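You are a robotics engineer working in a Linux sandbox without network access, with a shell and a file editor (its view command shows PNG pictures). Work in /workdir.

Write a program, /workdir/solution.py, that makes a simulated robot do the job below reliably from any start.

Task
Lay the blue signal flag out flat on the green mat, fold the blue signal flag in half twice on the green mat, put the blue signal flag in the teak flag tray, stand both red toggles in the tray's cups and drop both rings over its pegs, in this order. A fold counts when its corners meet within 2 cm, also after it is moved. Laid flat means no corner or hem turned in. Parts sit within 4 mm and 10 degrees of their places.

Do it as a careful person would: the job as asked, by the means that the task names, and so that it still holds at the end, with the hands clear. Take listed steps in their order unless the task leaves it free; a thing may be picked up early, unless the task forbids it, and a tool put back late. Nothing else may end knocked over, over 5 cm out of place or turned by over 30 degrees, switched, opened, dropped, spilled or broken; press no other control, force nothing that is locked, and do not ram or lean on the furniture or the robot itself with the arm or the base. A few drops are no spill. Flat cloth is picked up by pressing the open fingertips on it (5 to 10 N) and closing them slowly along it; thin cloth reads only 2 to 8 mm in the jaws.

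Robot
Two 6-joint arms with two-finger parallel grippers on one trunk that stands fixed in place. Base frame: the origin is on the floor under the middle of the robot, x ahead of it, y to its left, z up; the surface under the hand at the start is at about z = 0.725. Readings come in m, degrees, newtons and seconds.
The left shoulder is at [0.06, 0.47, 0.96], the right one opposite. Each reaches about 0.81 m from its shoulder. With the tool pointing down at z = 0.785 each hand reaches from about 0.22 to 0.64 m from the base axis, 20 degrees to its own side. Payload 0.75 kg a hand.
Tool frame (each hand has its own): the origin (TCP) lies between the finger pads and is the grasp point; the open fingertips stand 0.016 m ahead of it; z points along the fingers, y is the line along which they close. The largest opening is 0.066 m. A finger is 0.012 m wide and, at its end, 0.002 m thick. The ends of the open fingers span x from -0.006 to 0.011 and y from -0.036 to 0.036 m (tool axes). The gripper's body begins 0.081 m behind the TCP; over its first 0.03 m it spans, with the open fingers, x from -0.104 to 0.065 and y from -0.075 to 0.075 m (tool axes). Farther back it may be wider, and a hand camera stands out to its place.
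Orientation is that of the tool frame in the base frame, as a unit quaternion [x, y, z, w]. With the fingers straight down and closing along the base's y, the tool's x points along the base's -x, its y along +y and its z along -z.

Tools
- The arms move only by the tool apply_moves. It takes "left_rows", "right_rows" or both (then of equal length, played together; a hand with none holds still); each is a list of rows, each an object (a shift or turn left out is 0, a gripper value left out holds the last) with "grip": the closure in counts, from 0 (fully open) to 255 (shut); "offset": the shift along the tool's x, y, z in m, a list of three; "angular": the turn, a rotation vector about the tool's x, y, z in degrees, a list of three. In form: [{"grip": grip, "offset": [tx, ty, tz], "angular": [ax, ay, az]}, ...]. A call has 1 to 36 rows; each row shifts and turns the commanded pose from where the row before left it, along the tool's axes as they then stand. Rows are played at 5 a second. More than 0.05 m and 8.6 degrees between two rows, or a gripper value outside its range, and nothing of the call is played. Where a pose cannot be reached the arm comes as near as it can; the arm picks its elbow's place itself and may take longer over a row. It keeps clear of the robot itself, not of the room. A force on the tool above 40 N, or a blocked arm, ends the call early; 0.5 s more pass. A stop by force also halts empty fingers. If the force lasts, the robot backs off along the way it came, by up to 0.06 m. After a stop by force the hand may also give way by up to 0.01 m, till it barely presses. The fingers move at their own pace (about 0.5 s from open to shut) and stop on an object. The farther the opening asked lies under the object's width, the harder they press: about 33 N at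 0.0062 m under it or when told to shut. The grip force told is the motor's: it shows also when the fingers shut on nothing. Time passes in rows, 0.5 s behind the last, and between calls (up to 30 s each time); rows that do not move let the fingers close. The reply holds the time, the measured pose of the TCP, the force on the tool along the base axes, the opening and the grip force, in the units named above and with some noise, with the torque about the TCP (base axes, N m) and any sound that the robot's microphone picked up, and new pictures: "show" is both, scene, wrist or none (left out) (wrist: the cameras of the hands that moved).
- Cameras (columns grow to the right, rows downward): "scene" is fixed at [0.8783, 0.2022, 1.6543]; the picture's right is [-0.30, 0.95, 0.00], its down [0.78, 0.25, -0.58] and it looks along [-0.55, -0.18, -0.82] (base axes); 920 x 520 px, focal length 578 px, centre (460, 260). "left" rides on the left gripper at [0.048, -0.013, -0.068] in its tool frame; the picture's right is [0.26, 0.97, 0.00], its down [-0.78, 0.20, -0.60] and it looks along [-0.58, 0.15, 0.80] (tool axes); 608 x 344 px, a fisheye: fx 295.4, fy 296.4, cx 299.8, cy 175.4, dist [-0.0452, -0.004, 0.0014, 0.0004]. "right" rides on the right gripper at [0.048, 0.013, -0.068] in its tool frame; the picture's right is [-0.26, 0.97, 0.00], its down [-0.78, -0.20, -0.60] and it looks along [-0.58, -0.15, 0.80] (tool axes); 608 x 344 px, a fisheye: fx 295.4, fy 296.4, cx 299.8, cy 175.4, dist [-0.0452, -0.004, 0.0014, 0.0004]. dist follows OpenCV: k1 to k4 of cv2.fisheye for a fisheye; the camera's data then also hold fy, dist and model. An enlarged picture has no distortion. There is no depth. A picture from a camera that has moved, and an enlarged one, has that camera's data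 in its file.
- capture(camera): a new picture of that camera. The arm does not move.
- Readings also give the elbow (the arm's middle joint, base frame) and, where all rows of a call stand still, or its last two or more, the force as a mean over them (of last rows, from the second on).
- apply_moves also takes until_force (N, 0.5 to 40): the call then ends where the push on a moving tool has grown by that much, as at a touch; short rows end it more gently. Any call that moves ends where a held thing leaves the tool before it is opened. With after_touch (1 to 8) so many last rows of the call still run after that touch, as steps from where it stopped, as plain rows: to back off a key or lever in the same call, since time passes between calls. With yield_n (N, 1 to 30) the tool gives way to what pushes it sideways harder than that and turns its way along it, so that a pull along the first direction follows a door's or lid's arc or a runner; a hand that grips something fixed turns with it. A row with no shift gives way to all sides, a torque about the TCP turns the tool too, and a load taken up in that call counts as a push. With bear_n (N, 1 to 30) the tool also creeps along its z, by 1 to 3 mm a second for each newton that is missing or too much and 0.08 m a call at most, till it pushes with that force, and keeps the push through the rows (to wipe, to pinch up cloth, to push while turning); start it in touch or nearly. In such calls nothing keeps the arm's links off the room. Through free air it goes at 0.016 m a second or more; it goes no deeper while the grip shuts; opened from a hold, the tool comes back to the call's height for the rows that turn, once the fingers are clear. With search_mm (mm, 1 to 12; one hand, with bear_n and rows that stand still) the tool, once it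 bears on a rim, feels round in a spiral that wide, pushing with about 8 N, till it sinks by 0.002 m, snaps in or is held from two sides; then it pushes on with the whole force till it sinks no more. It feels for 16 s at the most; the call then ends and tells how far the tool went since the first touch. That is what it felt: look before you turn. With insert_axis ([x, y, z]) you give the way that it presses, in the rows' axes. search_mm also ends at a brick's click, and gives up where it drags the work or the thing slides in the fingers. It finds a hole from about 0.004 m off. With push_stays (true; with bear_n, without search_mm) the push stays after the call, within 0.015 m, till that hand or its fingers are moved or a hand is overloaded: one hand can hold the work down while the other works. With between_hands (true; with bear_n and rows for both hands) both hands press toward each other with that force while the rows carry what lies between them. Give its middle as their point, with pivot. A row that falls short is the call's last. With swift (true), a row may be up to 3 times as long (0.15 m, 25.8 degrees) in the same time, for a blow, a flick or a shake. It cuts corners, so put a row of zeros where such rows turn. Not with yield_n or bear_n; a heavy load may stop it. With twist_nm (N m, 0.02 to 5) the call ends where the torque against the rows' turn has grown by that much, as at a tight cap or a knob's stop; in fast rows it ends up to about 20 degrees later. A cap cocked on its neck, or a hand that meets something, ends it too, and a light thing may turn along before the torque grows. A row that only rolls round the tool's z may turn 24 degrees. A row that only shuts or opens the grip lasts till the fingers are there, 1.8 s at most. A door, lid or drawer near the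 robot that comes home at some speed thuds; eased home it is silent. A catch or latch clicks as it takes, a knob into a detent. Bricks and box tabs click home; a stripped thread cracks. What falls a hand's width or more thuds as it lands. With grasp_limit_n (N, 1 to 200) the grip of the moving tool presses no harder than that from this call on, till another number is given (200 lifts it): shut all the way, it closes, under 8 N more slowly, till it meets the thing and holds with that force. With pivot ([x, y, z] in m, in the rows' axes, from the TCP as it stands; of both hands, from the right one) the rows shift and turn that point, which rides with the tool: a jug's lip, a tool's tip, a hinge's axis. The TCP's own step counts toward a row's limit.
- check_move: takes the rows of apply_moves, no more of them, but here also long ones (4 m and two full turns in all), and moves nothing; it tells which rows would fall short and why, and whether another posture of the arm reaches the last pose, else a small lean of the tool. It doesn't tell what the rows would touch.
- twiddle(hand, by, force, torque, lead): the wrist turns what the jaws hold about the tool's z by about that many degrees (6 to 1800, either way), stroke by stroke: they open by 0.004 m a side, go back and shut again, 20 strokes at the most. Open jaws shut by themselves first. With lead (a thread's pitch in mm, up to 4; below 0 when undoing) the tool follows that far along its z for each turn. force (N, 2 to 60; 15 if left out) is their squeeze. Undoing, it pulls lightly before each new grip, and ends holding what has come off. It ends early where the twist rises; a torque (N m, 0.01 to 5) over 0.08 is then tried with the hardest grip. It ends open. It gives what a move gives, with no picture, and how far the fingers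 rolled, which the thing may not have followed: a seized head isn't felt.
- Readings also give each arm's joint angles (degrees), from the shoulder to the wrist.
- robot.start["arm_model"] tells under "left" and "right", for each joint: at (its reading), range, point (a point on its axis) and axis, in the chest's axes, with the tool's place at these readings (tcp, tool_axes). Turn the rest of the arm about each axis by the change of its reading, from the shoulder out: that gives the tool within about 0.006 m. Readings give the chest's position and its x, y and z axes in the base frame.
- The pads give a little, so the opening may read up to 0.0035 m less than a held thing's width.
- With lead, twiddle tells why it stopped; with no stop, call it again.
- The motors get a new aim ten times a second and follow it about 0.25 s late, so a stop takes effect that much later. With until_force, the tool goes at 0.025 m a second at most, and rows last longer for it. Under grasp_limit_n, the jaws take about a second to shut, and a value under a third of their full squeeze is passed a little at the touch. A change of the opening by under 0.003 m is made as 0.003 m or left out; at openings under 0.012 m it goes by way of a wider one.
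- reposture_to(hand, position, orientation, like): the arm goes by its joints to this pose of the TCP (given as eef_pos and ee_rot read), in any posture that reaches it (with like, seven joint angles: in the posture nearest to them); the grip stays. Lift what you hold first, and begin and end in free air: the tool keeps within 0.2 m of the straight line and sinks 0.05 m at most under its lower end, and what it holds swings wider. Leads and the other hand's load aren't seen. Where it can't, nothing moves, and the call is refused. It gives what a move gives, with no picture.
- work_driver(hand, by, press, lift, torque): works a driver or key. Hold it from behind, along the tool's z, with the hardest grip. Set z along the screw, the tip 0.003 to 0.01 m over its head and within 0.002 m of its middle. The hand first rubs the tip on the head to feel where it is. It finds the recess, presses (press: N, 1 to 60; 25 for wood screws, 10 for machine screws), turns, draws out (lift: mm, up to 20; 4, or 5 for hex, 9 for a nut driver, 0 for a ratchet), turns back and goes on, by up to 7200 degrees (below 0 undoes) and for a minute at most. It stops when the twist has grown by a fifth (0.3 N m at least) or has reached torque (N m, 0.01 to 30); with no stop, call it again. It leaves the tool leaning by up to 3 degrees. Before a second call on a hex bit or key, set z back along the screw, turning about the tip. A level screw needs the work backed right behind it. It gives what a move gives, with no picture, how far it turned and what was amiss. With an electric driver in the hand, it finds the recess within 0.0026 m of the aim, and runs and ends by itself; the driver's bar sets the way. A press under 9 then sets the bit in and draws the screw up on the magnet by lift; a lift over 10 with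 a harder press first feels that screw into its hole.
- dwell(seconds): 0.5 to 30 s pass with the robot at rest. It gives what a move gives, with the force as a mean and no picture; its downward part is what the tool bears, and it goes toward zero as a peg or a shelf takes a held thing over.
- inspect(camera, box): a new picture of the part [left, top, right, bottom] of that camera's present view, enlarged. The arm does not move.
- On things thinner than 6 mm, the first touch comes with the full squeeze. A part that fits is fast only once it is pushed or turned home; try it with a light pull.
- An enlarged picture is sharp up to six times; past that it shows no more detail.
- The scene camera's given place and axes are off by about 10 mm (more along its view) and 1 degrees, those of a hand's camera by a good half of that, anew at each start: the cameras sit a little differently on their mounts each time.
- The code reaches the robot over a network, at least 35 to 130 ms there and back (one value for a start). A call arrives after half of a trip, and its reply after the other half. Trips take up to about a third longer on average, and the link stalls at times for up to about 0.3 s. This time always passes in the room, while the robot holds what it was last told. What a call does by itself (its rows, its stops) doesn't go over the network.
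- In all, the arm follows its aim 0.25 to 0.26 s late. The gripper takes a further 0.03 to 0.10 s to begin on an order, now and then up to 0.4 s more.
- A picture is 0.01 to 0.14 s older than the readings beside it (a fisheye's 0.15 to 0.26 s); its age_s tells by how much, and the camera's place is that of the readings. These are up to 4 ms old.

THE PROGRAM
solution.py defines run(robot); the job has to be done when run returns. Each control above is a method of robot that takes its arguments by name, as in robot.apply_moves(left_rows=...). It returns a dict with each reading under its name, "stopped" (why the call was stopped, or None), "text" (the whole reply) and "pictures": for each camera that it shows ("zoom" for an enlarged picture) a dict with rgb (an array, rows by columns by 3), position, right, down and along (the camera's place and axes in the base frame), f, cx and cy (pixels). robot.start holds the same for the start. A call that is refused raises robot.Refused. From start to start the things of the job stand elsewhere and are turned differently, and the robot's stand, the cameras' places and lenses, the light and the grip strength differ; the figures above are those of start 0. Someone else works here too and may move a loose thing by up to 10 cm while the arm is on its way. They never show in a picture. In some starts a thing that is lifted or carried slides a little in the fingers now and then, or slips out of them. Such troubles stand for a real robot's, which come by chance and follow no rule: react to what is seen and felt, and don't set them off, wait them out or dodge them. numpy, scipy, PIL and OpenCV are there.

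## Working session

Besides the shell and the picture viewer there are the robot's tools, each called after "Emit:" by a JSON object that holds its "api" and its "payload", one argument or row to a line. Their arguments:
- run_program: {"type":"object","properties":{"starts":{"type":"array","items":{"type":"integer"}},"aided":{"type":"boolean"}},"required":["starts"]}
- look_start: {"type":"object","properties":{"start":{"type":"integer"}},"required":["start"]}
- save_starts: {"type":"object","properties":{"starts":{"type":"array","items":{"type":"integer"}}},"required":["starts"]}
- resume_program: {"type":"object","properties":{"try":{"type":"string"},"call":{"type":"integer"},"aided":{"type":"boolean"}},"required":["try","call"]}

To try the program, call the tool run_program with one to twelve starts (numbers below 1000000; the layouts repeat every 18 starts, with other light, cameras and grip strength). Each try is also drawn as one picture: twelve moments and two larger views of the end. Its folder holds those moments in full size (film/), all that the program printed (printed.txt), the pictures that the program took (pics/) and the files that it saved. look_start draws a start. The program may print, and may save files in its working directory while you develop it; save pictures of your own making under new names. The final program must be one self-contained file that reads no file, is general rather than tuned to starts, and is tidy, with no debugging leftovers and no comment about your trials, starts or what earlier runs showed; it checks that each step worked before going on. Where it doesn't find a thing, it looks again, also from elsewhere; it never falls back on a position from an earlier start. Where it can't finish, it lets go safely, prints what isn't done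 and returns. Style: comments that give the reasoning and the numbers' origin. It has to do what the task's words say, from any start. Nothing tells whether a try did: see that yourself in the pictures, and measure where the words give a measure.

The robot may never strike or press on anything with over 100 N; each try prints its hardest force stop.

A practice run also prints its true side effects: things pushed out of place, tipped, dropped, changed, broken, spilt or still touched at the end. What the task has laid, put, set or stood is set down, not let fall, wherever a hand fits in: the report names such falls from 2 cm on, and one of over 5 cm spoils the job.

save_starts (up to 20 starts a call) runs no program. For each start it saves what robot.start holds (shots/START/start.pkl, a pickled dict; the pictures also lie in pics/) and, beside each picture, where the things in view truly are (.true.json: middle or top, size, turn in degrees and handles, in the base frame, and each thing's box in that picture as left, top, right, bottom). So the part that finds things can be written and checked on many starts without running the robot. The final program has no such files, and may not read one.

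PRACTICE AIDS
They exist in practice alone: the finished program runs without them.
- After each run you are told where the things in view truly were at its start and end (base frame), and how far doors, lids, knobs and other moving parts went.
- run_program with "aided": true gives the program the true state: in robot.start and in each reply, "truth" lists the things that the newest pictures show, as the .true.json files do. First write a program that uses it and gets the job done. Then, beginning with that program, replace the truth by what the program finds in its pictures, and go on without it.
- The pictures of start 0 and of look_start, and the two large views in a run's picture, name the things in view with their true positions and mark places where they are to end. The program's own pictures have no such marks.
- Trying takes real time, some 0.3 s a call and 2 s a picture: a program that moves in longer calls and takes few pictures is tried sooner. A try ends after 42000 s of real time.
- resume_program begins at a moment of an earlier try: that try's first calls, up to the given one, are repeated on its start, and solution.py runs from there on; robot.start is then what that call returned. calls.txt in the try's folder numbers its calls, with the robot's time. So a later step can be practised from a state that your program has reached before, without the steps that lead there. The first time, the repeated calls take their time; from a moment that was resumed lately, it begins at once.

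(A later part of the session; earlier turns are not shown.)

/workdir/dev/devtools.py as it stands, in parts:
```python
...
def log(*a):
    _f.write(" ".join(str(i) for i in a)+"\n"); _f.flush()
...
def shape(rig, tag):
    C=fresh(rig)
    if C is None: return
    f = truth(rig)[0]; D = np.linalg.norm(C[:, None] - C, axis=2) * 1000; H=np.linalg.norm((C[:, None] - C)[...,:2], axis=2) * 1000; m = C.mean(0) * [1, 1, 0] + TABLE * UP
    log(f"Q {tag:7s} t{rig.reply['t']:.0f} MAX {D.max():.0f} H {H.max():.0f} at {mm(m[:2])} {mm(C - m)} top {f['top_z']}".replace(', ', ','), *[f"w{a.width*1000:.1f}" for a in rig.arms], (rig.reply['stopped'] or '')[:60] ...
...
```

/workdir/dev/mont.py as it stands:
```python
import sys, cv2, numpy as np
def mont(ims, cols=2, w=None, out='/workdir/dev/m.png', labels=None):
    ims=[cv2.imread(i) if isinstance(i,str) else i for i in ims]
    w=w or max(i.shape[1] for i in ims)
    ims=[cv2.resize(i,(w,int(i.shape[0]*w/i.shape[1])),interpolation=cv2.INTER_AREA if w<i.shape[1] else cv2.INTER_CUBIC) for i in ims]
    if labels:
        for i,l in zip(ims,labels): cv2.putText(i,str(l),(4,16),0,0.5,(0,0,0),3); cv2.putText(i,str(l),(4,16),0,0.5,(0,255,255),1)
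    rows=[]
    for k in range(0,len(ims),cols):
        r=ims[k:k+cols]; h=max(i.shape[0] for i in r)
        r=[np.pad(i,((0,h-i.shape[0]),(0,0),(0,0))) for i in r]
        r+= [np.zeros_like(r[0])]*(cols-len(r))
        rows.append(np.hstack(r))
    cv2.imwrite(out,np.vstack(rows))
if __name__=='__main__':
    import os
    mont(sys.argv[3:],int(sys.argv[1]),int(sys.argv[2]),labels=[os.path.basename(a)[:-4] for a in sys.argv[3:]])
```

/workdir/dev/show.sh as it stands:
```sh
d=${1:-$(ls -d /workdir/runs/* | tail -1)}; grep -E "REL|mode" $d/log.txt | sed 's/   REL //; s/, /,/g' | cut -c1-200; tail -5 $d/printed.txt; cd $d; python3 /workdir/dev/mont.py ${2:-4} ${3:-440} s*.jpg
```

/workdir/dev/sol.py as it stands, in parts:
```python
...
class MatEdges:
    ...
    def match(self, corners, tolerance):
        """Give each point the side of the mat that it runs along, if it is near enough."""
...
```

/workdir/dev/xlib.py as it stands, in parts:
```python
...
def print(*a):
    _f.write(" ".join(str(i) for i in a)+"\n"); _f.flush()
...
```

Emit:
{"api": "run_program", "payload": {
  "starts": [235,236,237,239,241,243,244,245,246,248,249,251],
  "aided": true
}}

```text
start 235: the program ran to its end; ended at 361 s after 265 calls; force stops 0; side effects: signal flag is still touched; picture: runs/053_start235/film.png
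truly, at the start (base frame, m): blue signal flag middle [0.466, -0.03, 0.732], its own corners [[0.327, 0.091, 0.725], [0.318, -0.163, 0.736], [0.618, -0.155, 0.725], [0.622, 0.04, 0.727]], 63% lying open; green mat top [0.465, -0.045, 0.725], turned -90.0 degrees; teak flag tray inside top [0.512, -0.373, 0.731], turned -96.0 degrees; teak flag tray middle [0.487, -0.371, 0.741], turned -96.0 degrees; flag toggle middle [0.302, 0.32, 0.734], turned 84.0 degrees; halyard ring middle [0.382, 0.382, 0.728], turned -20.0 degrees; flag toggle middle [0.498, 0.3, 0.734], turned -92.0 degrees; halyard ring middle [0.351, 0.215, 0.737], turned 100.0 degrees; toggle board middle [0.394, 0.277, 0.733], turned -94.0 degrees
truly, at the end (base frame, m): blue signal flag middle [0.421, -0.029, 0.874], its own corners [[0.413, 0.0, 0.784], [0.35, -0.038, 0.794], [0.366, -0.021, 0.781], [0.416, -0.034, 0.871]], 5% lying open; green mat top [0.465, -0.045, 0.725], turned -90.0 degrees; teak flag tray inside top [0.508, -0.444, 0.731], turned -95.0 degrees; teak flag tray middle [0.484, -0.442, 0.741], turned -95.0 degrees; flag toggle middle [0.302, 0.32, 0.734], turned 84.0 degrees; halyard ring middle [0.382, 0.382, 0.728], turned -20.0 degrees; flag toggle middle [0.498, 0.3, 0.734], turned -92.0 degrees; halyard ring middle [0.351, 0.215, 0.737], turned 100.0 degrees; toggle board middle [0.394, 0.277, 0.733], turned -94.0 degrees

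start 236: the program ran to its end; ended at 371 s after 265 calls; force stops 0; side effects: signal flag is still touched; picture: runs/053_start236/film.png
truly, at the start (base frame, m): blue signal flag middle [0.416, 0.07, 0.732], its own corners [[0.277, 0.191, 0.725], [0.268, -0.063, 0.736], [0.568, -0.055, 0.725], [0.572, 0.14, 0.727]], 63% lying open; green mat top [0.415, 0.055, 0.725], turned -90.0 degrees; teak flag tray inside top [0.47, -0.278, 0.731], turned -106.0 degrees; teak flag tray middle [0.446, -0.271, 0.741], turned -106.0 degrees; flag toggle middle [0.272, 0.475, 0.747], turned -56.0 degrees; halyard ring middle [0.261, 0.421, 0.728], turned -168.0 degrees; flag toggle middle [0.381, 0.326, 0.756], turned -105.0 degrees; halyard ring middle [0.289, 0.363, 0.737], turned -153.0 degrees; toggle board middle [0.35, 0.385, 0.733], turned -90.0 degrees
truly, at the end (base frame, m): blue signal flag middle [0.412, 0.031, 0.863], its own corners [[0.351, 0.042, 0.807], [0.367, -0.026, 0.819], [0.354, 0.022, 0.798], [0.394, 0.026, 0.807]], 5% lying open; green mat top [0.415, 0.055, 0.725], turned -90.0 degrees; teak flag tray inside top [0.468, -0.414, 0.731], turned -106.0 degrees; teak flag tray middle [0.444, -0.407, 0.741], turned -106.0 degrees; flag toggle middle [0.272, 0.475, 0.747], turned -56.0 degrees; halyard ring middle [0.261, 0.421, 0.728], turned -168.0 degrees; flag toggle middle [0.381, 0.326, 0.756], turned -105.0 degrees; halyard ring middle [0.289, 0.363, 0.737], turned -153.0 degrees; toggle board middle [0.35, 0.385, 0.733], turned -90.0 degrees

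start 237: the program ran to its end; ended at 306 s after 236 calls; force stops 0; side effects: none; picture: runs/053_start237/film.png
truly, at the start (base frame, m): blue signal flag middle [0.416, -0.03, 0.732], its own corners [[0.277, 0.091, 0.725], [0.268, -0.163, 0.736], [0.568, -0.155, 0.725], [0.572, 0.04, 0.727]], 63% lying open; green mat top [0.415, -0.045, 0.725], turned -90.0 degrees; teak flag tray inside top [0.394, -0.436, 0.731], turned -101.0 degrees; teak flag tray middle [0.369, -0.431, 0.741], turned -101.0 degrees; flag toggle middle [0.297, 0.31, 0.734], turned -86.0 degrees; halyard ring middle [0.353, 0.386, 0.728], turned -95.0 degrees; flag toggle middle [0.429, 0.309, 0.756], turned 125.0 degrees; halyard ring middle [0.327, 0.241, 0.737], turned 90.0 degrees; toggle board middle [0.389, 0.27, 0.733], turned -91.0 degrees
truly, at the end (base frame, m): blue signal flag middle [0.401, -0.024, 0.727], its own corners [[0.375, 0.155, 0.725], [0.367, -0.182, 0.737], [0.376, -0.196, 0.729], [0.391, 0.15, 0.725]], 19% lying open; green mat top [0.415, -0.045, 0.725], turned -90.0 degrees; teak flag tray inside top [0.438, -0.466, 0.731], turned -101.0 degrees; teak flag tray middle [0.414, -0.462, 0.741], turned -101.0 degrees; flag toggle middle [0.297, 0.31, 0.734], turned -86.0 degrees; halyard ring middle [0.353, 0.386, 0.728], turned -95.0 degrees; flag toggle middle [0.429, 0.309, 0.756], turned 125.0 degrees; halyard ring middle [0.327, 0.241, 0.737], turned 90.0 degrees; toggle board middle [0.389, 0.27, 0.733], turned -91.0 degrees

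start 239: the program ran to its end; ended at 342 s after 244 calls; force stops 0; side effects: signal flag is still touched; picture: runs/053_start239/film.png
truly, at the start (base frame, m): blue signal flag middle [0.416, -0.03, 0.732], its own corners [[0.277, 0.091, 0.725], [0.268, -0.163, 0.736], [0.568, -0.155, 0.725], [0.572, 0.04, 0.727]], 63% lying open; green mat top [0.415, -0.045, 0.725], turned -90.0 degrees; teak flag tray inside top [0.41, -0.312, 0.731], turned -85.0 degrees; teak flag tray middle [0.385, -0.314, 0.741], turned -85.0 degrees; flag toggle middle [0.276, 0.396, 0.747], turned 141.0 degrees; halyard ring middle [0.334, 0.378, 0.728], turned -102.0 degrees; flag toggle middle [0.368, 0.281, 0.756], turned 175.0 degrees; halyard ring middle [0.416, 0.356, 0.734], turned -18.0 degrees; toggle board middle [0.35, 0.285, 0.733], turned -90.0 degrees
truly, at the end (base frame, m): blue signal flag middle [0.409, -0.034, 0.854], its own corners [[0.354, -0.027, 0.778], [0.349, -0.071, 0.778], [0.354, -0.053, 0.769], [0.389, -0.041, 0.801]], 4% lying open; green mat top [0.415, -0.045, 0.725], turned -90.0 degrees; teak flag tray inside top [0.414, -0.435, 0.731], turned -85.0 degrees; teak flag tray middle [0.389, -0.437, 0.741], turned -85.0 degrees; flag toggle middle [0.276, 0.396, 0.747], turned 141.0 degrees; halyard ring middle [0.334, 0.378, 0.728], turned -102.0 degrees; flag toggle middle [0.368, 0.281, 0.756], turned 175.0 degrees; halyard ring middle [0.416, 0.356, 0.734], turned -18.0 degrees; toggle board middle [0.35, 0.285, 0.733], turned -90.0 degrees

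start 241: the program ran to its end; ended at 365 s after 247 calls; force stops 0; side effects: signal flag is still touched; picture: runs/053_start241/film.png
truly, at the start (base frame, m): blue signal flag middle [0.416, 0.07, 0.733], its own corners [[0.277, 0.192, 0.725], [0.267, -0.061, 0.735], [0.565, -0.05, 0.743], [0.572, 0.14, 0.727]], 62% lying open; green mat top [0.415, 0.055, 0.725], turned -90.0 degrees; teak flag tray inside top [0.468, -0.207, 0.731], turned -70.0 degrees; teak flag tray middle [0.445, -0.216, 0.741], turned -70.0 degrees; flag toggle middle [0.323, 0.516, 0.747], turned -12.0 degrees; halyard ring middle [0.268, 0.481, 0.728], turned -68.0 degrees; flag toggle middle [0.355, 0.326, 0.756], turned 142.0 degrees; halyard ring middle [0.403, 0.383, 0.737], turned -159.0 degrees; toggle board middle [0.352, 0.358, 0.733], turned -88.0 degrees
truly, at the end (base frame, m): blue signal flag middle [0.417, 0.041, 0.88], its own corners [[0.37, 0.056, 0.799], [0.37, 0.019, 0.836], [0.398, 0.042, 0.817], [0.402, 0.04, 0.808]], 3% lying open; green mat top [0.415, 0.055, 0.725], turned -90.0 degrees; teak flag tray inside top [0.474, -0.37, 0.731], turned -70.0 degrees; teak flag tray middle [0.45, -0.379, 0.741], turned -70.0 degrees; flag toggle middle [0.323, 0.516, 0.747], turned -12.0 degrees; halyard ring middle [0.268, 0.481, 0.728], turned -68.0 degrees; flag toggle middle [0.355, 0.326, 0.756], turned 142.0 degrees; halyard ring middle [0.403, 0.383, 0.737], turned -159.0 degrees; toggle board middle [0.352, 0.358, 0.733], turned -88.0 degrees

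start 243: the program ran to its end; ended at 325 s after 248 calls; force stops 0; side effects: none; picture: runs/053_start243/film.png
truly, at the start (base frame, m): blue signal flag middle [0.416, 0.07, 0.732], its own corners [[0.277, 0.191, 0.725], [0.268, -0.063, 0.736], [0.568, -0.055, 0.725], [0.572, 0.14, 0.727]], 63% lying open; green mat top [0.415, 0.055, 0.725], turned -90.0 degrees; teak flag tray inside top [0.438, -0.302, 0.731], turned -63.0 degrees; teak flag tray middle [0.416, -0.314, 0.741], turned -63.0 degrees; flag toggle middle [0.254, 0.485, 0.747], turned -100.0 degrees; halyard ring middle [0.353, 0.441, 0.737], turned 67.0 degrees; flag toggle middle [0.252, 0.315, 0.734], turned 90.0 degrees; halyard ring middle [0.341, 0.323, 0.737], turned -137.0 degrees; toggle board middle [0.343, 0.381, 0.733], turned -84.0 degrees
truly, at the end (base frame, m): blue signal flag middle [0.391, 0.014, 0.727], its own corners [[0.369, 0.196, 0.725], [0.363, -0.149, 0.739], [0.379, -0.159, 0.73], [0.383, 0.198, 0.725]], 16% lying open; green mat top [0.415, 0.055, 0.725], turned -90.0 degrees; teak flag tray inside top [0.443, -0.391, 0.731], turned -64.0 degrees; teak flag tray middle [0.421, -0.402, 0.741], turned -64.0 degrees; flag toggle middle [0.254, 0.485, 0.747], turned -100.0 degrees; halyard ring middle [0.353, 0.441, 0.737], turned 67.0 degrees; flag toggle middle [0.252, 0.315, 0.734], turned 90.0 degrees; halyard ring middle [0.341, 0.323, 0.737], turned -137.0 degrees; toggle board middle [0.343, 0.381, 0.733], turned -84.0 degrees

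start 244: the program ran to its end; ended at 328 s after 238 calls; force stops 0; side effects: signal flag is still touched; picture: runs/053_start244/film.png
truly, at the start (base frame, m): blue signal flag middle [0.416, -0.03, 0.732], its own corners [[0.277, 0.091, 0.725], [0.268, -0.163, 0.736], [0.568, -0.155, 0.725], [0.572, 0.04, 0.727]], 63% lying open; green mat top [0.415, -0.045, 0.725], turned -90.0 degrees; teak flag tray inside top [0.389, -0.426, 0.731], turned -88.0 degrees; teak flag tray middle [0.364, -0.427, 0.741], turned -88.0 degrees; flag toggle middle [0.379, 0.378, 0.747], turned 138.0 degrees; halyard ring middle [0.304, 0.405, 0.728], turned 136.0 degrees; flag toggle middle [0.424, 0.211, 0.756], turned 82.0 degrees; halyard ring middle [0.333, 0.211, 0.744], turned -73.0 degrees; toggle board middle [0.354, 0.251, 0.733], turned -73.0 degrees
truly, at the end (base frame, m): blue signal flag middle [0.415, -0.032, 0.854], its own corners [[0.348, -0.025, 0.787], [0.339, -0.059, 0.789], [0.349, -0.045, 0.78], [0.357, -0.029, 0.789]], 4% lying open; green mat top [0.415, -0.045, 0.725], turned -90.0 degrees; teak flag tray inside top [0.411, -0.439, 0.731], turned -86.0 degrees; teak flag tray middle [0.386, -0.441, 0.741], turned -86.0 degrees; flag toggle middle [0.379, 0.378, 0.747], turned 138.0 degrees; halyard ring middle [0.304, 0.405, 0.728], turned 136.0 degrees; flag toggle middle [0.424, 0.211, 0.756], turned 82.0 degrees; halyard ring middle [0.333, 0.211, 0.744], turned -73.0 degrees; toggle board middle [0.354, 0.251, 0.733], turned -73.0 degrees

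start 245: the program ran to its end; ended at 346 s after 251 calls; force stops 0; side effects: signal flag is still touched; picture: runs/053_start245/film.png
truly, at the start (base frame, m): blue signal flag middle [0.416, 0.07, 0.732], its own corners [[0.277, 0.191, 0.725], [0.268, -0.063, 0.736], [0.568, -0.055, 0.725], [0.572, 0.14, 0.727]], 63% lying open; green mat top [0.415, 0.055, 0.725], turned -90.0 degrees; teak flag tray inside top [0.442, -0.31, 0.731], turned -82.0 degrees; teak flag tray middle [0.417, -0.313, 0.741], turned -82.0 degrees; flag toggle middle [0.313, 0.499, 0.747], turned -75.0 degrees; halyard ring middle [0.26, 0.478, 0.728], turned -14.0 degrees; flag toggle middle [0.401, 0.323, 0.756], turned 74.0 degrees; halyard ring middle [0.28, 0.316, 0.734], turned 148.0 degrees; toggle board middle [0.351, 0.381, 0.733], turned -91.0 degrees
truly, at the end (base frame, m): blue signal flag middle [0.395, 0.052, 0.879], its own corners [[0.347, 0.078, 0.813], [0.346, 0.033, 0.798], [0.373, 0.066, 0.78], [0.401, 0.05, 0.844]], 4% lying open; green mat top [0.415, 0.055, 0.725], turned -90.0 degrees; teak flag tray inside top [0.442, -0.37, 0.731], turned -82.0 degrees; teak flag tray middle [0.418, -0.374, 0.741], turned -82.0 degrees; flag toggle middle [0.313, 0.499, 0.747], turned -75.0 degrees; halyard ring middle [0.26, 0.478, 0.728], turned -14.0 degrees; flag toggle middle [0.401, 0.323, 0.756], turned 74.0 degrees; halyard ring middle [0.28, 0.316, 0.734], turned 148.0 degrees; toggle board middle [0.351, 0.381, 0.733], turned -91.0 degrees

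start 246: the program ran to its end; ended at 315 s after 236 calls; force stops 0; side effects: signal flag is still touched; picture: runs/053_start246/film.png
truly, at the start (base frame, m): blue signal flag middle [0.416, 0.12, 0.732], its own corners [[0.277, 0.241, 0.725], [0.268, -0.013, 0.736], [0.568, -0.005, 0.725], [0.572, 0.19, 0.727]], 63% lying open; green mat top [0.415, 0.105, 0.725], turned -90.0 degrees; teak flag tray inside top [0.432, -0.278, 0.731], turned -93.0 degrees; teak flag tray middle [0.407, -0.277, 0.741], turned -93.0 degrees; flag toggle middle [0.259, 0.498, 0.747], turned 37.0 degrees; halyard ring middle [0.362, 0.527, 0.728], turned -75.0 degrees; flag toggle middle [0.326, 0.372, 0.756], turned 173.0 degrees; halyard ring middle [0.32, 0.439, 0.737], turned 144.0 degrees; toggle board middle [0.35, 0.435, 0.733], turned -90.0 degrees
truly, at the end (base frame, m): blue signal flag middle [0.422, 0.084, 0.858], its own corners [[0.364, 0.077, 0.782], [0.379, 0.062, 0.782], [0.414, 0.076, 0.767], [0.384, 0.079, 0.788]], 4% lying open; green mat top [0.415, 0.105, 0.725], turned -90.0 degrees; teak flag tray inside top [0.431, -0.334, 0.731], turned -94.0 degrees; teak flag tray middle [0.406, -0.333, 0.741], turned -94.0 degrees; flag toggle middle [0.259, 0.498, 0.747], turned 37.0 degrees; halyard ring middle [0.362, 0.527, 0.728], turned -75.0 degrees; flag toggle middle [0.326, 0.372, 0.756], turned 173.0 degrees; halyard ring middle [0.32, 0.439, 0.737], turned 144.0 degrees; toggle board middle [0.35, 0.435, 0.733], turned -90.0 degrees

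start 248: the program ran to its end; ended at 347 s after 258 calls; force stops 0; side effects: none; picture: runs/053_start248/film.png
truly, at the start (base frame, m): blue signal flag middle [0.466, -0.08, 0.732], its own corners [[0.327, 0.041, 0.725], [0.318, -0.213, 0.736], [0.618, -0.205, 0.725], [0.622, -0.01, 0.727]], 63% lying open; green mat top [0.465, -0.095, 0.725], turned -90.0 degrees; teak flag tray inside top [0.493, -0.411, 0.731], turned -72.0 degrees; teak flag tray middle [0.469, -0.418, 0.741], turned -72.0 degrees; flag toggle middle [0.437, 0.36, 0.747], turned -60.0 degrees; halyard ring middle [0.351, 0.316, 0.728], turned 21.0 degrees; flag toggle middle [0.305, 0.219, 0.734], turned 82.0 degrees; halyard ring middle [0.39, 0.246, 0.741], turned 167.0 degrees; toggle board middle [0.4, 0.235, 0.733], turned -90.0 degrees
truly, at the end (base frame, m): blue signal flag middle [0.398, -0.057, 0.727], its own corners [[0.37, 0.122, 0.726], [0.361, -0.235, 0.73], [0.363, -0.235, 0.728], [0.394, 0.105, 0.725]], 20% lying open; green mat top [0.465, -0.095, 0.725], turned -90.0 degrees; teak flag tray inside top [0.49, -0.46, 0.731], turned -73.0 degrees; teak flag tray middle [0.466, -0.467, 0.741], turned -73.0 degrees; flag toggle middle [0.437, 0.36, 0.747], turned -60.0 degrees; halyard ring middle [0.351, 0.316, 0.728], turned 21.0 degrees; flag toggle middle [0.305, 0.219, 0.734], turned 82.0 degrees; halyard ring middle [0.39, 0.246, 0.741], turned 167.0 degrees; toggle board middle [0.4, 0.235, 0.733], turned -90.0 degrees

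start 249: the program ran to its end; ended at 335 s after 247 calls; force stops 0; side effects: signal flag is still touched; picture: runs/053_start249/film.png
truly, at the start (base frame, m): blue signal flag middle [0.416, -0.03, 0.732], its own corners [[0.277, 0.091, 0.725], [0.268, -0.163, 0.736], [0.568, -0.155, 0.725], [0.572, 0.04, 0.727]], 63% lying open; green mat top [0.415, -0.045, 0.725], turned -90.0 degrees; teak flag tray inside top [0.394, -0.397, 0.731], turned -104.0 degrees; teak flag tray middle [0.37, -0.39, 0.741], turned -104.0 degrees; flag toggle middle [0.372, 0.427, 0.734], turned -155.0 degrees; halyard ring middle [0.298, 0.356, 0.734], turned -77.0 degrees; flag toggle middle [0.401, 0.374, 0.734], turned 162.0 degrees; halyard ring middle [0.425, 0.238, 0.735], turned -94.0 degrees; toggle board middle [0.35, 0.285, 0.733], turned -90.0 degrees
truly, at the end (base frame, m): blue signal flag middle [0.402, -0.01, 0.876], its own corners [[0.361, 0.005, 0.794], [0.363, -0.022, 0.793], [0.394, -0.017, 0.8], [0.363, -0.013, 0.808]], 4% lying open; green mat top [0.415, -0.045, 0.725], turned -90.0 degrees; teak flag tray inside top [0.43, -0.469, 0.731], turned -104.0 degrees; teak flag tray middle [0.406, -0.463, 0.741], turned -104.0 degrees; flag toggle middle [0.372, 0.427, 0.734], turned -155.0 degrees; halyard ring middle [0.298, 0.356, 0.734], turned -77.0 degrees; flag toggle middle [0.401, 0.374, 0.734], turned 162.0 degrees; halyard ring middle [0.425, 0.238, 0.735], turned -94.0 degrees; toggle board middle [0.35, 0.285, 0.733], turned -90.0 degrees

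start 251: the program ran to its end; ended at 316 s after 235 calls; force stops 0; side effects: signal flag is still touched; picture: runs/053_start251/film.png
truly, at the start (base frame, m): blue signal flag middle [0.416, -0.03, 0.732], its own corners [[0.277, 0.091, 0.725], [0.268, -0.163, 0.736], [0.568, -0.155, 0.725], [0.572, 0.04, 0.727]], 63% lying open; green mat top [0.415, -0.045, 0.725], turned -90.0 degrees; teak flag tray inside top [0.426, -0.382, 0.731], turned -114.0 degrees; teak flag tray middle [0.403, -0.372, 0.741], turned -114.0 degrees; flag toggle middle [0.313, 0.401, 0.747], turned 142.0 degrees; halyard ring middle [0.371, 0.386, 0.728], turned -47.0 degrees; flag toggle middle [0.406, 0.215, 0.756], turned -60.0 degrees; halyard ring middle [0.361, 0.285, 0.737], turned -129.0 degrees; toggle board middle [0.348, 0.259, 0.733], turned -79.0 degrees
truly, at the end (base frame, m): blue signal flag middle [0.421, -0.028, 0.866], its own corners [[0.397, -0.008, 0.782], [0.407, -0.079, 0.782], [0.42, -0.056, 0.76], [0.372, -0.025, 0.824]], 5% lying open; green mat top [0.415, -0.045, 0.725], turned -90.0 degrees; teak flag tray inside top [0.439, -0.486, 0.731], turned -114.0 degrees; teak flag tray middle [0.417, -0.476, 0.741], turned -114.0 degrees; flag toggle middle [0.313, 0.401, 0.747], turned 142.0 degrees; halyard ring middle [0.371, 0.386, 0.728], turned -47.0 degrees; flag toggle middle [0.406, 0.215, 0.756], turned -60.0 degrees; halyard ring middle [0.361, 0.285, 0.737], turned -129.0 degrees; toggle board middle [0.348, 0.259, 0.733], turned -79.0 degrees
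```

```bash
cd /workdir; cat > /tmp/a.py <<'E'
import glob,re,sys,collections,numpy as np
R=collections.defaultdict(list)
for d in sorted(glob.glob(f'runs/{sys.argv[1]}_start*')):
    for l in open(d+'/log.txt'):
        m=re.match(r'P (\S+) +t\d+ L short/in/z \[(.*?)\] \[(.*?)\] R \[(.*?)\] \[(.*?)\] at \[(.*?)\] \[(.*?)\]',l)
        if m: R[m[1]].append((d[-3:],*[eval(x) for x in m.groups()[1:]]))
for k,v in R.items():
    if k=='spread': continue
    print(k,len(v))
    print('  L',' '.join(f"{x[0]}:{x[1][0]},{x[1][1]}{'^' if x[2][0]>5 else ''}" for x in v))
    print('  R',' '.join(f"{x[3][0]},{x[3][1]}" for x in v),' x',int(np.median([x[5][0] for x in v])),int(np.median([x[6][0] for x in v])))
E
python3 /tmp/a.py 053; for s in 235 236 237 239 241 243 244 245 246 248 249 251; do echo $s $(grep -E "^TRIAL|^   first" runs/053_start$s/log.txt | sed 's/TRIAL/|/') ; grep -E "^Q h0.19" runs/053_start$s/log.txt | cut -c1-140; done
```

```text
now 14
  L 235:-33,43^ 235:-41,39^ 236:-17,15 237:-5,1 239:-19,17 241:-18,13 241:-20,14 243:-9,3 244:7,4 245:-29,12 246:-13,-1 248:-21,16 249:2,3 251:1,2
  R -4,0 -7,-2 4,-4 2,-3 -6,-4 -1,-2 2,0 2,-2 -6,-6 -1,2 -7,-1 1,-3 -2,-5 1,-9  x 365 364
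fastlo 15
  L 235:-39,41^ 235:-40,36^ 236:-12,16 236:-18,16 237:-6,1 239:-19,17 241:-20,13 243:-9,2 244:4,4 245:-30,11 245:-29,12 246:-14,-1 248:-19,15 249:-4,1 251:-1,3
  R -4,-1 -8,-2 4,-4 4,-3 1,-4 -5,-3 -2,0 1,-1 -4,-5 0,2 0,2 -7,-2 0,-5 -2,-4 1,-6  x 364 363
back8 15
  L 235:-37,41^ 235:-41,32 236:-17,15 236:-13,16 237:-4,1 239:-18,17 241:-20,13 243:-9,2 244:3,1 245:-28,11 245:-18,15 246:-9,-2 248:-18,15 249:-5,0 251:2,3
  R -7,-2 -8,-2 4,-3 5,-3 0,-4 -3,-5 -1,-1 1,-2 2,-5 0,2 -1,-2 -7,-2 -1,-7 0,-2 3,-6  x 365 366
back1 16
  L 235:-41,38 236:-17,14 236:-16,14 237:-4,1 239:-19,18 239:-20,18 241:-20,13 243:-10,3 244:0,2 245:-30,12 245:-22,13 246:-13,-2 248:-12,23^ 248:-21,14 249:-5,1 251:1,3
  R -8,-1 2,-5 4,-4 0,-3 -10,-5 -5,-3 -2,-1 0,-4 -1,-4 -1,1 1,0 -7,-2 -1,-7 2,-4 -2,-3 1,-7  x 366 367
tilt 15
  L 235:-38,41^ 236:-18,16 237:-5,1 239:-18,18 239:-19,17 241:-23,25^ 241:-21,13 243:-11,3 244:0,2 245:-30,11 246:-12,-2 248:-19,27^ 248:-21,15 249:4,2 251:1,2
  R -7,-2 5,-3 1,-3 -8,-4 -3,-3 -8,0 1,0 1,-2 -2,-6 2,2 -7,-2 0,-5 0,-4 -4,-7 3,-5  x 365 366
medlo 15
  L 235:-38,42^ 236:-18,15 237:-5,1 239:-19,18 239:-21,16 241:-17,14 241:-21,14 243:-12,2 244:1,2 245:-30,11 246:-13,-1 248:-20,16 248:-21,15 249:3,2 251:4,3
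  R -7,-3 4,-4 1,-3 -8,-4 -4,-3 -3,-1 1,-1 0,-6 0,-5 1,3 -7,-2 0,-4 2,-4 -4,-6 1,-6  x 366 363
FOLD1 12
  L 235:-40,32 236:-16,13 237:-6,0 239:-21,17 241:-20,12 243:-10,3 244:0,1 245:-22,13 246:-14,-2 248:-20,15 249:-5,1 251:1,2
  R -9,-3 3,-5 -2,-5 -6,-6 -2,-2 -1,-3 -2,-6 -1,-1 -8,-2 0,-4 -5,-5 1,-6  x 367 363
235 | base 2.0 2.0 first 0.002 | two0 2.2 2.2 | hard 2.2 2.2 | two35 2.5 2.5
Q h0.19   t361 MAX 104 H 72 at [383,-23] [[26,22,59],[-36,-14,69],[-20,3,56],[30,-10,146]] top 0.944 w65.5 w2.5 
236 first 0.0021 | two0 2.1 2.1 | hard 2.3 2.1 | two35 2.3 2.3 | soft 2.5 2.5
Q h0.19   t371 MAX 70 H 69 at [368,17] [[-16,26,82],[2,-41,94],[-13,6,73],[27,10,82]] top 0.945 w2.5 w65.9 
237 | hard 2.2 2.2 | two35 2.2 2.2 | soft 2.2 2.2 | wiggle 0.0 0.0
Q h0.19   t306 MAX 351 H 351 at [368,-19] [[-2,173,0],[-10,-164,12],[-1,-178,4],[14,168,0]] top 0.74 w66.1 w0.0 
239 | two35 2.2 2.2 | soft 2.2 2.2 | wiggle 2.2 2.2 | base 2.6 2.6
Q h0.19   t342 MAX 54 H 49 at [366,-47] [[-8,21,53],[-13,-22,53],[-8,-5,44],[28,6,76]] top 0.941 w65.9 w2.6 
241 | soft 1.8 1.8 | wiggle 2.2 2.2 | base 2.8 2.8 first 0.0024 | two0 3.2 3.2
Q h0.19   t365 MAX 54 H 39 at [384,37] [[-15,17,74],[-15,-22,112],[13,3,92],[16,1,83]] top 0.948 w3.2 w66.0 
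243 | wiggle 2.6 2.6 | base 2.2 2.2 first 0.0026 | two0 2.6 2.6 | hard 0.0 0.0
Q h0.19   t325 MAX 357 H 357 at [376,23] [[-5,174,0],[-11,-170,14],[5,-180,5],[9,176,0]] top 0.74 w0.0 w65.9 
244 | two35 2.0 2.0 | soft 2.0 2.0 | wiggle 2.2 2.2 | base 2.0 2.0
Q h0.19   t328 MAX 35 H 35 at [353,-39] [[0,12,62],[-10,-19,64],[0,-5,55],[9,10,64]] top 0.94 w65.8 w2.0 
245 | soft 1.9 1.9 | wiggle 2.2 2.2 | base 2.2 2.2 first 0.0026 | two0 3.0 3.0
Q h0.19   t346 MAX 73 H 60 at [371,53] [[-16,24,88],[-21,-26,75],[5,9,55],[34,-9,119]] top 0.958 w3.0 w65.9 
246 | wiggle 1.8 1.8 | base 2.1 2.1 first 0.0026 | two0 2.6 2.6 | hard 2.6 2.3
Q h0.19   t315 MAX 52 H 50 at [383,76] [[-21,5,57],[-5,-12,57],[29,1,42],[-2,6,63]] top 0.935 w2.3 w66.0 
248 | base 2.0 2.0 first 0.0021 | two0 2.5 2.4 | hard 0.0 0.0 | two35 0.0 0.0
Q h0.19   t347 MAX 357 H 357 at [370,-59] [[-2,183,1],[-11,-174,5],[-9,-174,3],[22,166,0]] top 0.738 w66.0 w0.0 
249 first 0.0026 | two0 2.3 2.3 | hard 1.8 1.8 | two35 2.3 2.3 | soft 2.1 2.1
Q h0.19   t335 MAX 40 H 40 at [375,-19] [[-9,17,69],[-7,-10,68],[24,-5,75],[-7,-1,83]] top 0.95 w66.0 w2.1 
251 | hard 2.3 2.3 | two35 2.3 2.3 | soft 2.3 2.3 | wiggle 2.3 2.3
Q h0.19   t316 MAX 86 H 71 at [396,-44] [[-2,33,57],[8,-37,57],[20,-15,35],[-27,17,99]] top 0.943 w65.8 w2.3 
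```

```bash
cd /workdir; ls runs/053_start235 | tr '\n' ' '; python3 dev/mont.py 8 240 $(for s in 235 244 248; do ls runs/053_start$s/s*_base_{mid,shut,up}_*.jpg;  done) $(for s in 239 241 243 245 246; do ls runs/053_start$s/s*_base_{mid,shut,up}_*.jpg;  done)
```

```text
calls.txt film film.png log.txt pics printed.txt s01_trayr.jpg s02_trayr.jpg s03_sidesl.jpg s04_sidesr.jpg s05_sidesl.jpg s06_sidesr.jpg s07_base_mid_l.jpg s08_base_shut_l.jpg s09_base_up_l.jpg s10_sidesl.jpg s11_sidesr.jpg s12_sidesl.jpg s13_sidesr.jpg s14_two0_first_l.jpg s15_two0_re_l.jpg s16_two0_mid_l.jpg s17_two0_shut_l.jpg s18_two0_up_l.jpg s19_sidesl.jpg s20_sidesr.jpg s21_sidesl.jpg s22_sidesr.jpg s23_hard_mid_l.jpg s24_hard_shut_l.jpg s25_hard_up_l.jpg s26_sidesl.jpg s27_sidesr.jpg s28_sidesl.jpg s29_sidesr.jpg s30_two35_first_l.jpg s31_two35_re_l.jpg s32_two35_mid_l.jpg s33_two35_shut_l.jpg s34_two35_up_l.jpg solution.py views.pkl 
```

View /workdir/dev/m.png

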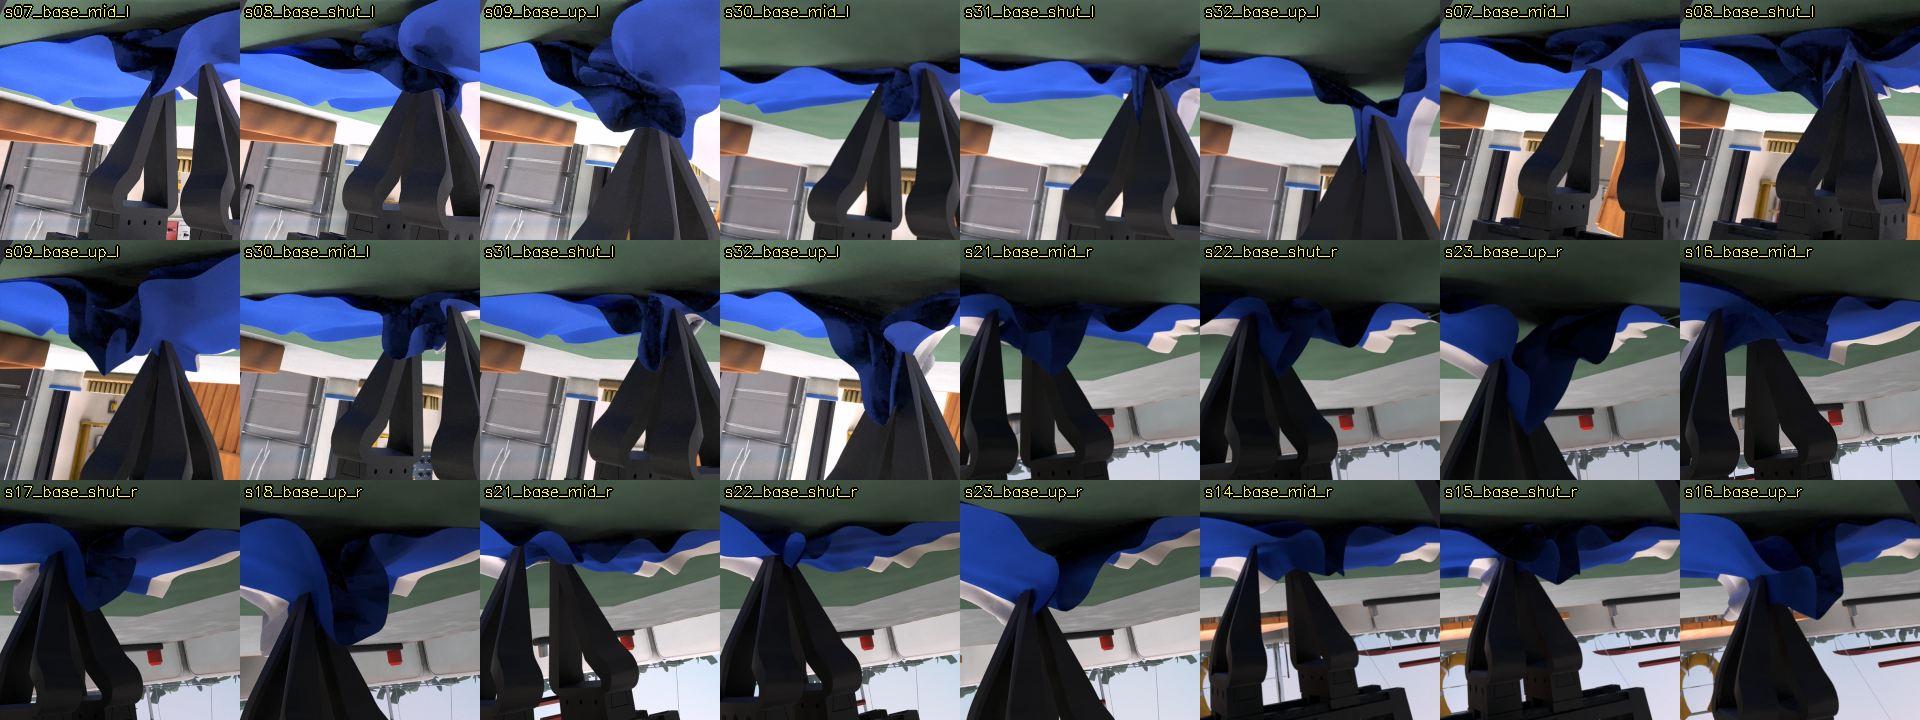

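```bash
cd /workdir; cat > /tmp/m2.py <<'E'
import sys,cv2,numpy as np
cols,w=int(sys.argv[1]),int(sys.argv[2]); ims=[]
for f in sys.argv[3:]:
    im=cv2.imread(f)[::-1,::-1]; h=im.shape[0]; im=im[int(h*0.3):]
    im=(255*(im/255.)**0.6).astype(np.uint8); im=cv2.resize(im,(w,int(w*0.7)),interpolation=cv2.INTER_AREA).copy()
    cv2.putText(im,f.split('start')[1][:-6],(2,14),0,0.45,(0,255,255),1); ims.append(im)
while len(ims)%cols: ims.append(ims[0]*0)
cv2.imwrite('/workdir/dev/m.png',np.vstack([np.hstack(ims[i:i+cols]) for i in range(0,len(ims),cols)]))
E
python3 /tmp/m2.py 5 380 $(for s in 235 236 249 248 241; do ls runs/053_start$s/s*_two0_*.jpg;  done); for s in 237 243 248; do echo == $s; awk '/viewer/{n++} n>=3' runs/053_start$s/log.txt | grep -v "   V\|short" | tail -24 | cut -c1-150; done
```

```text
== 237
     stroke r 0.01 z1.4 F6 w2.2 | 
Q pinched t239 MAX 288 H 288 at [375,-34] [[2,141,0],[-15,-129,11],[-2,-147,3],[15,136,0]] top 0.767 w66.1 w2.2 
   grip r w2.2 17.5
TRIAL soft 2.2 2.2
   aim l[-1.8 -9.4  2.1] r[-2.5  7.2  2.7]
   aim l[-2.6 -2.2  2.1] r[-0.2 -0.4  2.8]
   aim l[-6.2 -7.6  1.9] r[-1.   3.4  2.9]
   aim l[-0.   1.   1.7] r[-1.7  3.   2.7]
   aim2 r [1.1 0.5 0.2] -0.3 vs truth y 5 yaw 0.2
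   viewer ([297, 63, 737], -50)
     stroke r -0.04 z0.3 F8 w66.1 | 
     stroke r -0.04 z-0.0 F12 w56.6 | 
     stroke r -0.39 z0.4 F11 w45.1 | 
     stroke r -0.16 z0.3 F13 w37.5 | 
     stroke r 0.07 z0.1 F7 w25.5 | 
     stroke r -0.39 z0.2 F7 w21.3 | 
     stroke r 0.07 z0.1 F10 w12.3 | 
     stroke r -0.28 z0.1 F6 w0.0 | 
Q pinched t298 MAX 351 H 351 at [368,-19] [[-2,173,0],[-10,-164,12],[-1,-178,4],[14,168,0]] top 0.74 w66.1 w0.0 
   grip r w0.0 0.1
TRIAL wiggle 0.0 0.0
Q h0.12   t304 MAX 351 H 351 at [368,-19] [[-2,173,0],[-10,-164,12],[-1,-178,4],[14,168,0]] top 0.74 w66.1 w0.0 
   UNREACHED right 38 [421, -13, 920] [ 52.  70.   2.  -0. 115.  55.]
Q h0.19   t306 MAX 351 H 351 at [368,-19] [[-2,173,0],[-10,-164,12],[-1,-178,4],[14,168,0]] top 0.74 w66.1 w0.0 
== 243
     stroke l 0.01 z1.0 F14 w38.1 | 
     stroke l 0.01 z1.1 F11 w24.6 | 
     stroke l 0.01 z1.1 F11 w13.8 | 
     stroke l 0.01 z1.1 F16 w2.6 | 
Q pinched t260 MAX 192 H 192 at [359,41] [[-9,92,2],[-9,-88,5],[4,-98,5],[14,94,0]] top 0.753 w2.6 w65.9 
   grip l w2.6 20.0
TRIAL two0 2.6 2.6
   aim l[-4.  -8.5  2.2] r[-9.6 11.1  3.1]
   aim l[0.  1.6 2. ] r[-3.3 -0.1  3.3]
   aim l[-1.2 -4.9  2.5] r[-6.3  8.5  3.1]
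   aim l[-2.3 -3.5  2.5] r[0.2 0.6 3.2]
   aim2 l [-1.3  0.9  0.2] 0.2 vs truth y 3 yaw -0.0
   viewer ([298, -46, 737], 45)
     stroke l 0.12 z0.1 F26 w64.3 | 
     stroke l -0.12 z-0.1 F21 w54.7 | 
     stroke l -0.12 z0.1 F22 w40.6 | 
     stroke l -0.12 z-0.1 F21 w27.2 | 
     stroke l -0.12 z-0.1 F23 w18.2 | 
     stroke l -0.01 z-0.1 F24 w0.0 | 
Q pinched t318 MAX 357 H 357 at [376,23] [[-5,174,0],[-11,-170,14],[5,-180,5],[9,176,0]] top 0.74 w0.0 w65.9 
   grip l w0.0 10.8
TRIAL hard 0.0 0.0
Q h0.12   t324 MAX 357 H 357 at [376,23] [[-5,174,0],[-11,-170,14],[5,-180,5],[9,176,0]] top 0.74 w0.0 w65.9 
Q h0.19   t325 MAX 357 H 357 at [376,23] [[-5,174,0],[-11,-170,14],[5,-180,5],[9,176,0]] top 0.74 w0.0 w65.9 
== 248
   grip r w0.0 14.1
TRIAL hard 0.0 0.0
   aim l[-4.  -5.4  2.6] r[-2.9  2.4  2.6]
   aim l[-2.4 -1.8  2.6] r[-2.7  1.9  2.7]
   aim l[-4.6 -4.2  2.4] r[-6.6  0.1  2.7]
   aim l[-0.3  0.9  2.5] r[-1.6 -1.6  4.1]
   aim2 r [-0.1 -2.1  0.2] -0.7 vs truth y 2 yaw 1.1
   viewer ([299, 22, 737], -50)
     stroke r 0.14 z0.2 F12 w65.8 | 
     stroke r 0.16 z0.2 F14 w49.9 | 
     stroke r 0.16 z-0.1 F12 w36.6 | 
Q re      t329 MAX 357 H 357 at [370,-59] [[-2,183,1],[-11,-174,5],[-9,-174,3],[22,166,0]] top 0.738 w66.0 w65.1 
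     stroke r 0.08 z-0.0 F15 w65.1 | 
   again [1, 1, 0]
     stroke r 0.09 z0.1 F13 w53.4 | 
     stroke r 0.12 z0.1 F12 w39.8 | 
     stroke r 0.13 z0.2 F13 w27.1 | 
     stroke r 0.14 z0.3 F10 w15.9 | 
     stroke r 0.03 z0.2 F14 w0.0 | 
Q pinched t340 MAX 357 H 357 at [370,-59] [[-2,183,1],[-11,-174,5],[-9,-174,3],[22,166,0]] top 0.738 w66.0 w0.0 
   grip r w0.0 26.0
TRIAL two35 0.0 0.0
Q h0.12   t346 MAX 357 H 357 at [370,-59] [[-2,183,1],[-11,-174,5],[-9,-174,3],[22,166,0]] top 0.738 w66.0 w0.0 
Q h0.19   t347 MAX 357 H 357 at [370,-59] [[-2,183,1],[-11,-174,5],[-9,-174,3],[22,166,0]] top 0.738 w66.0 w0.0 
```

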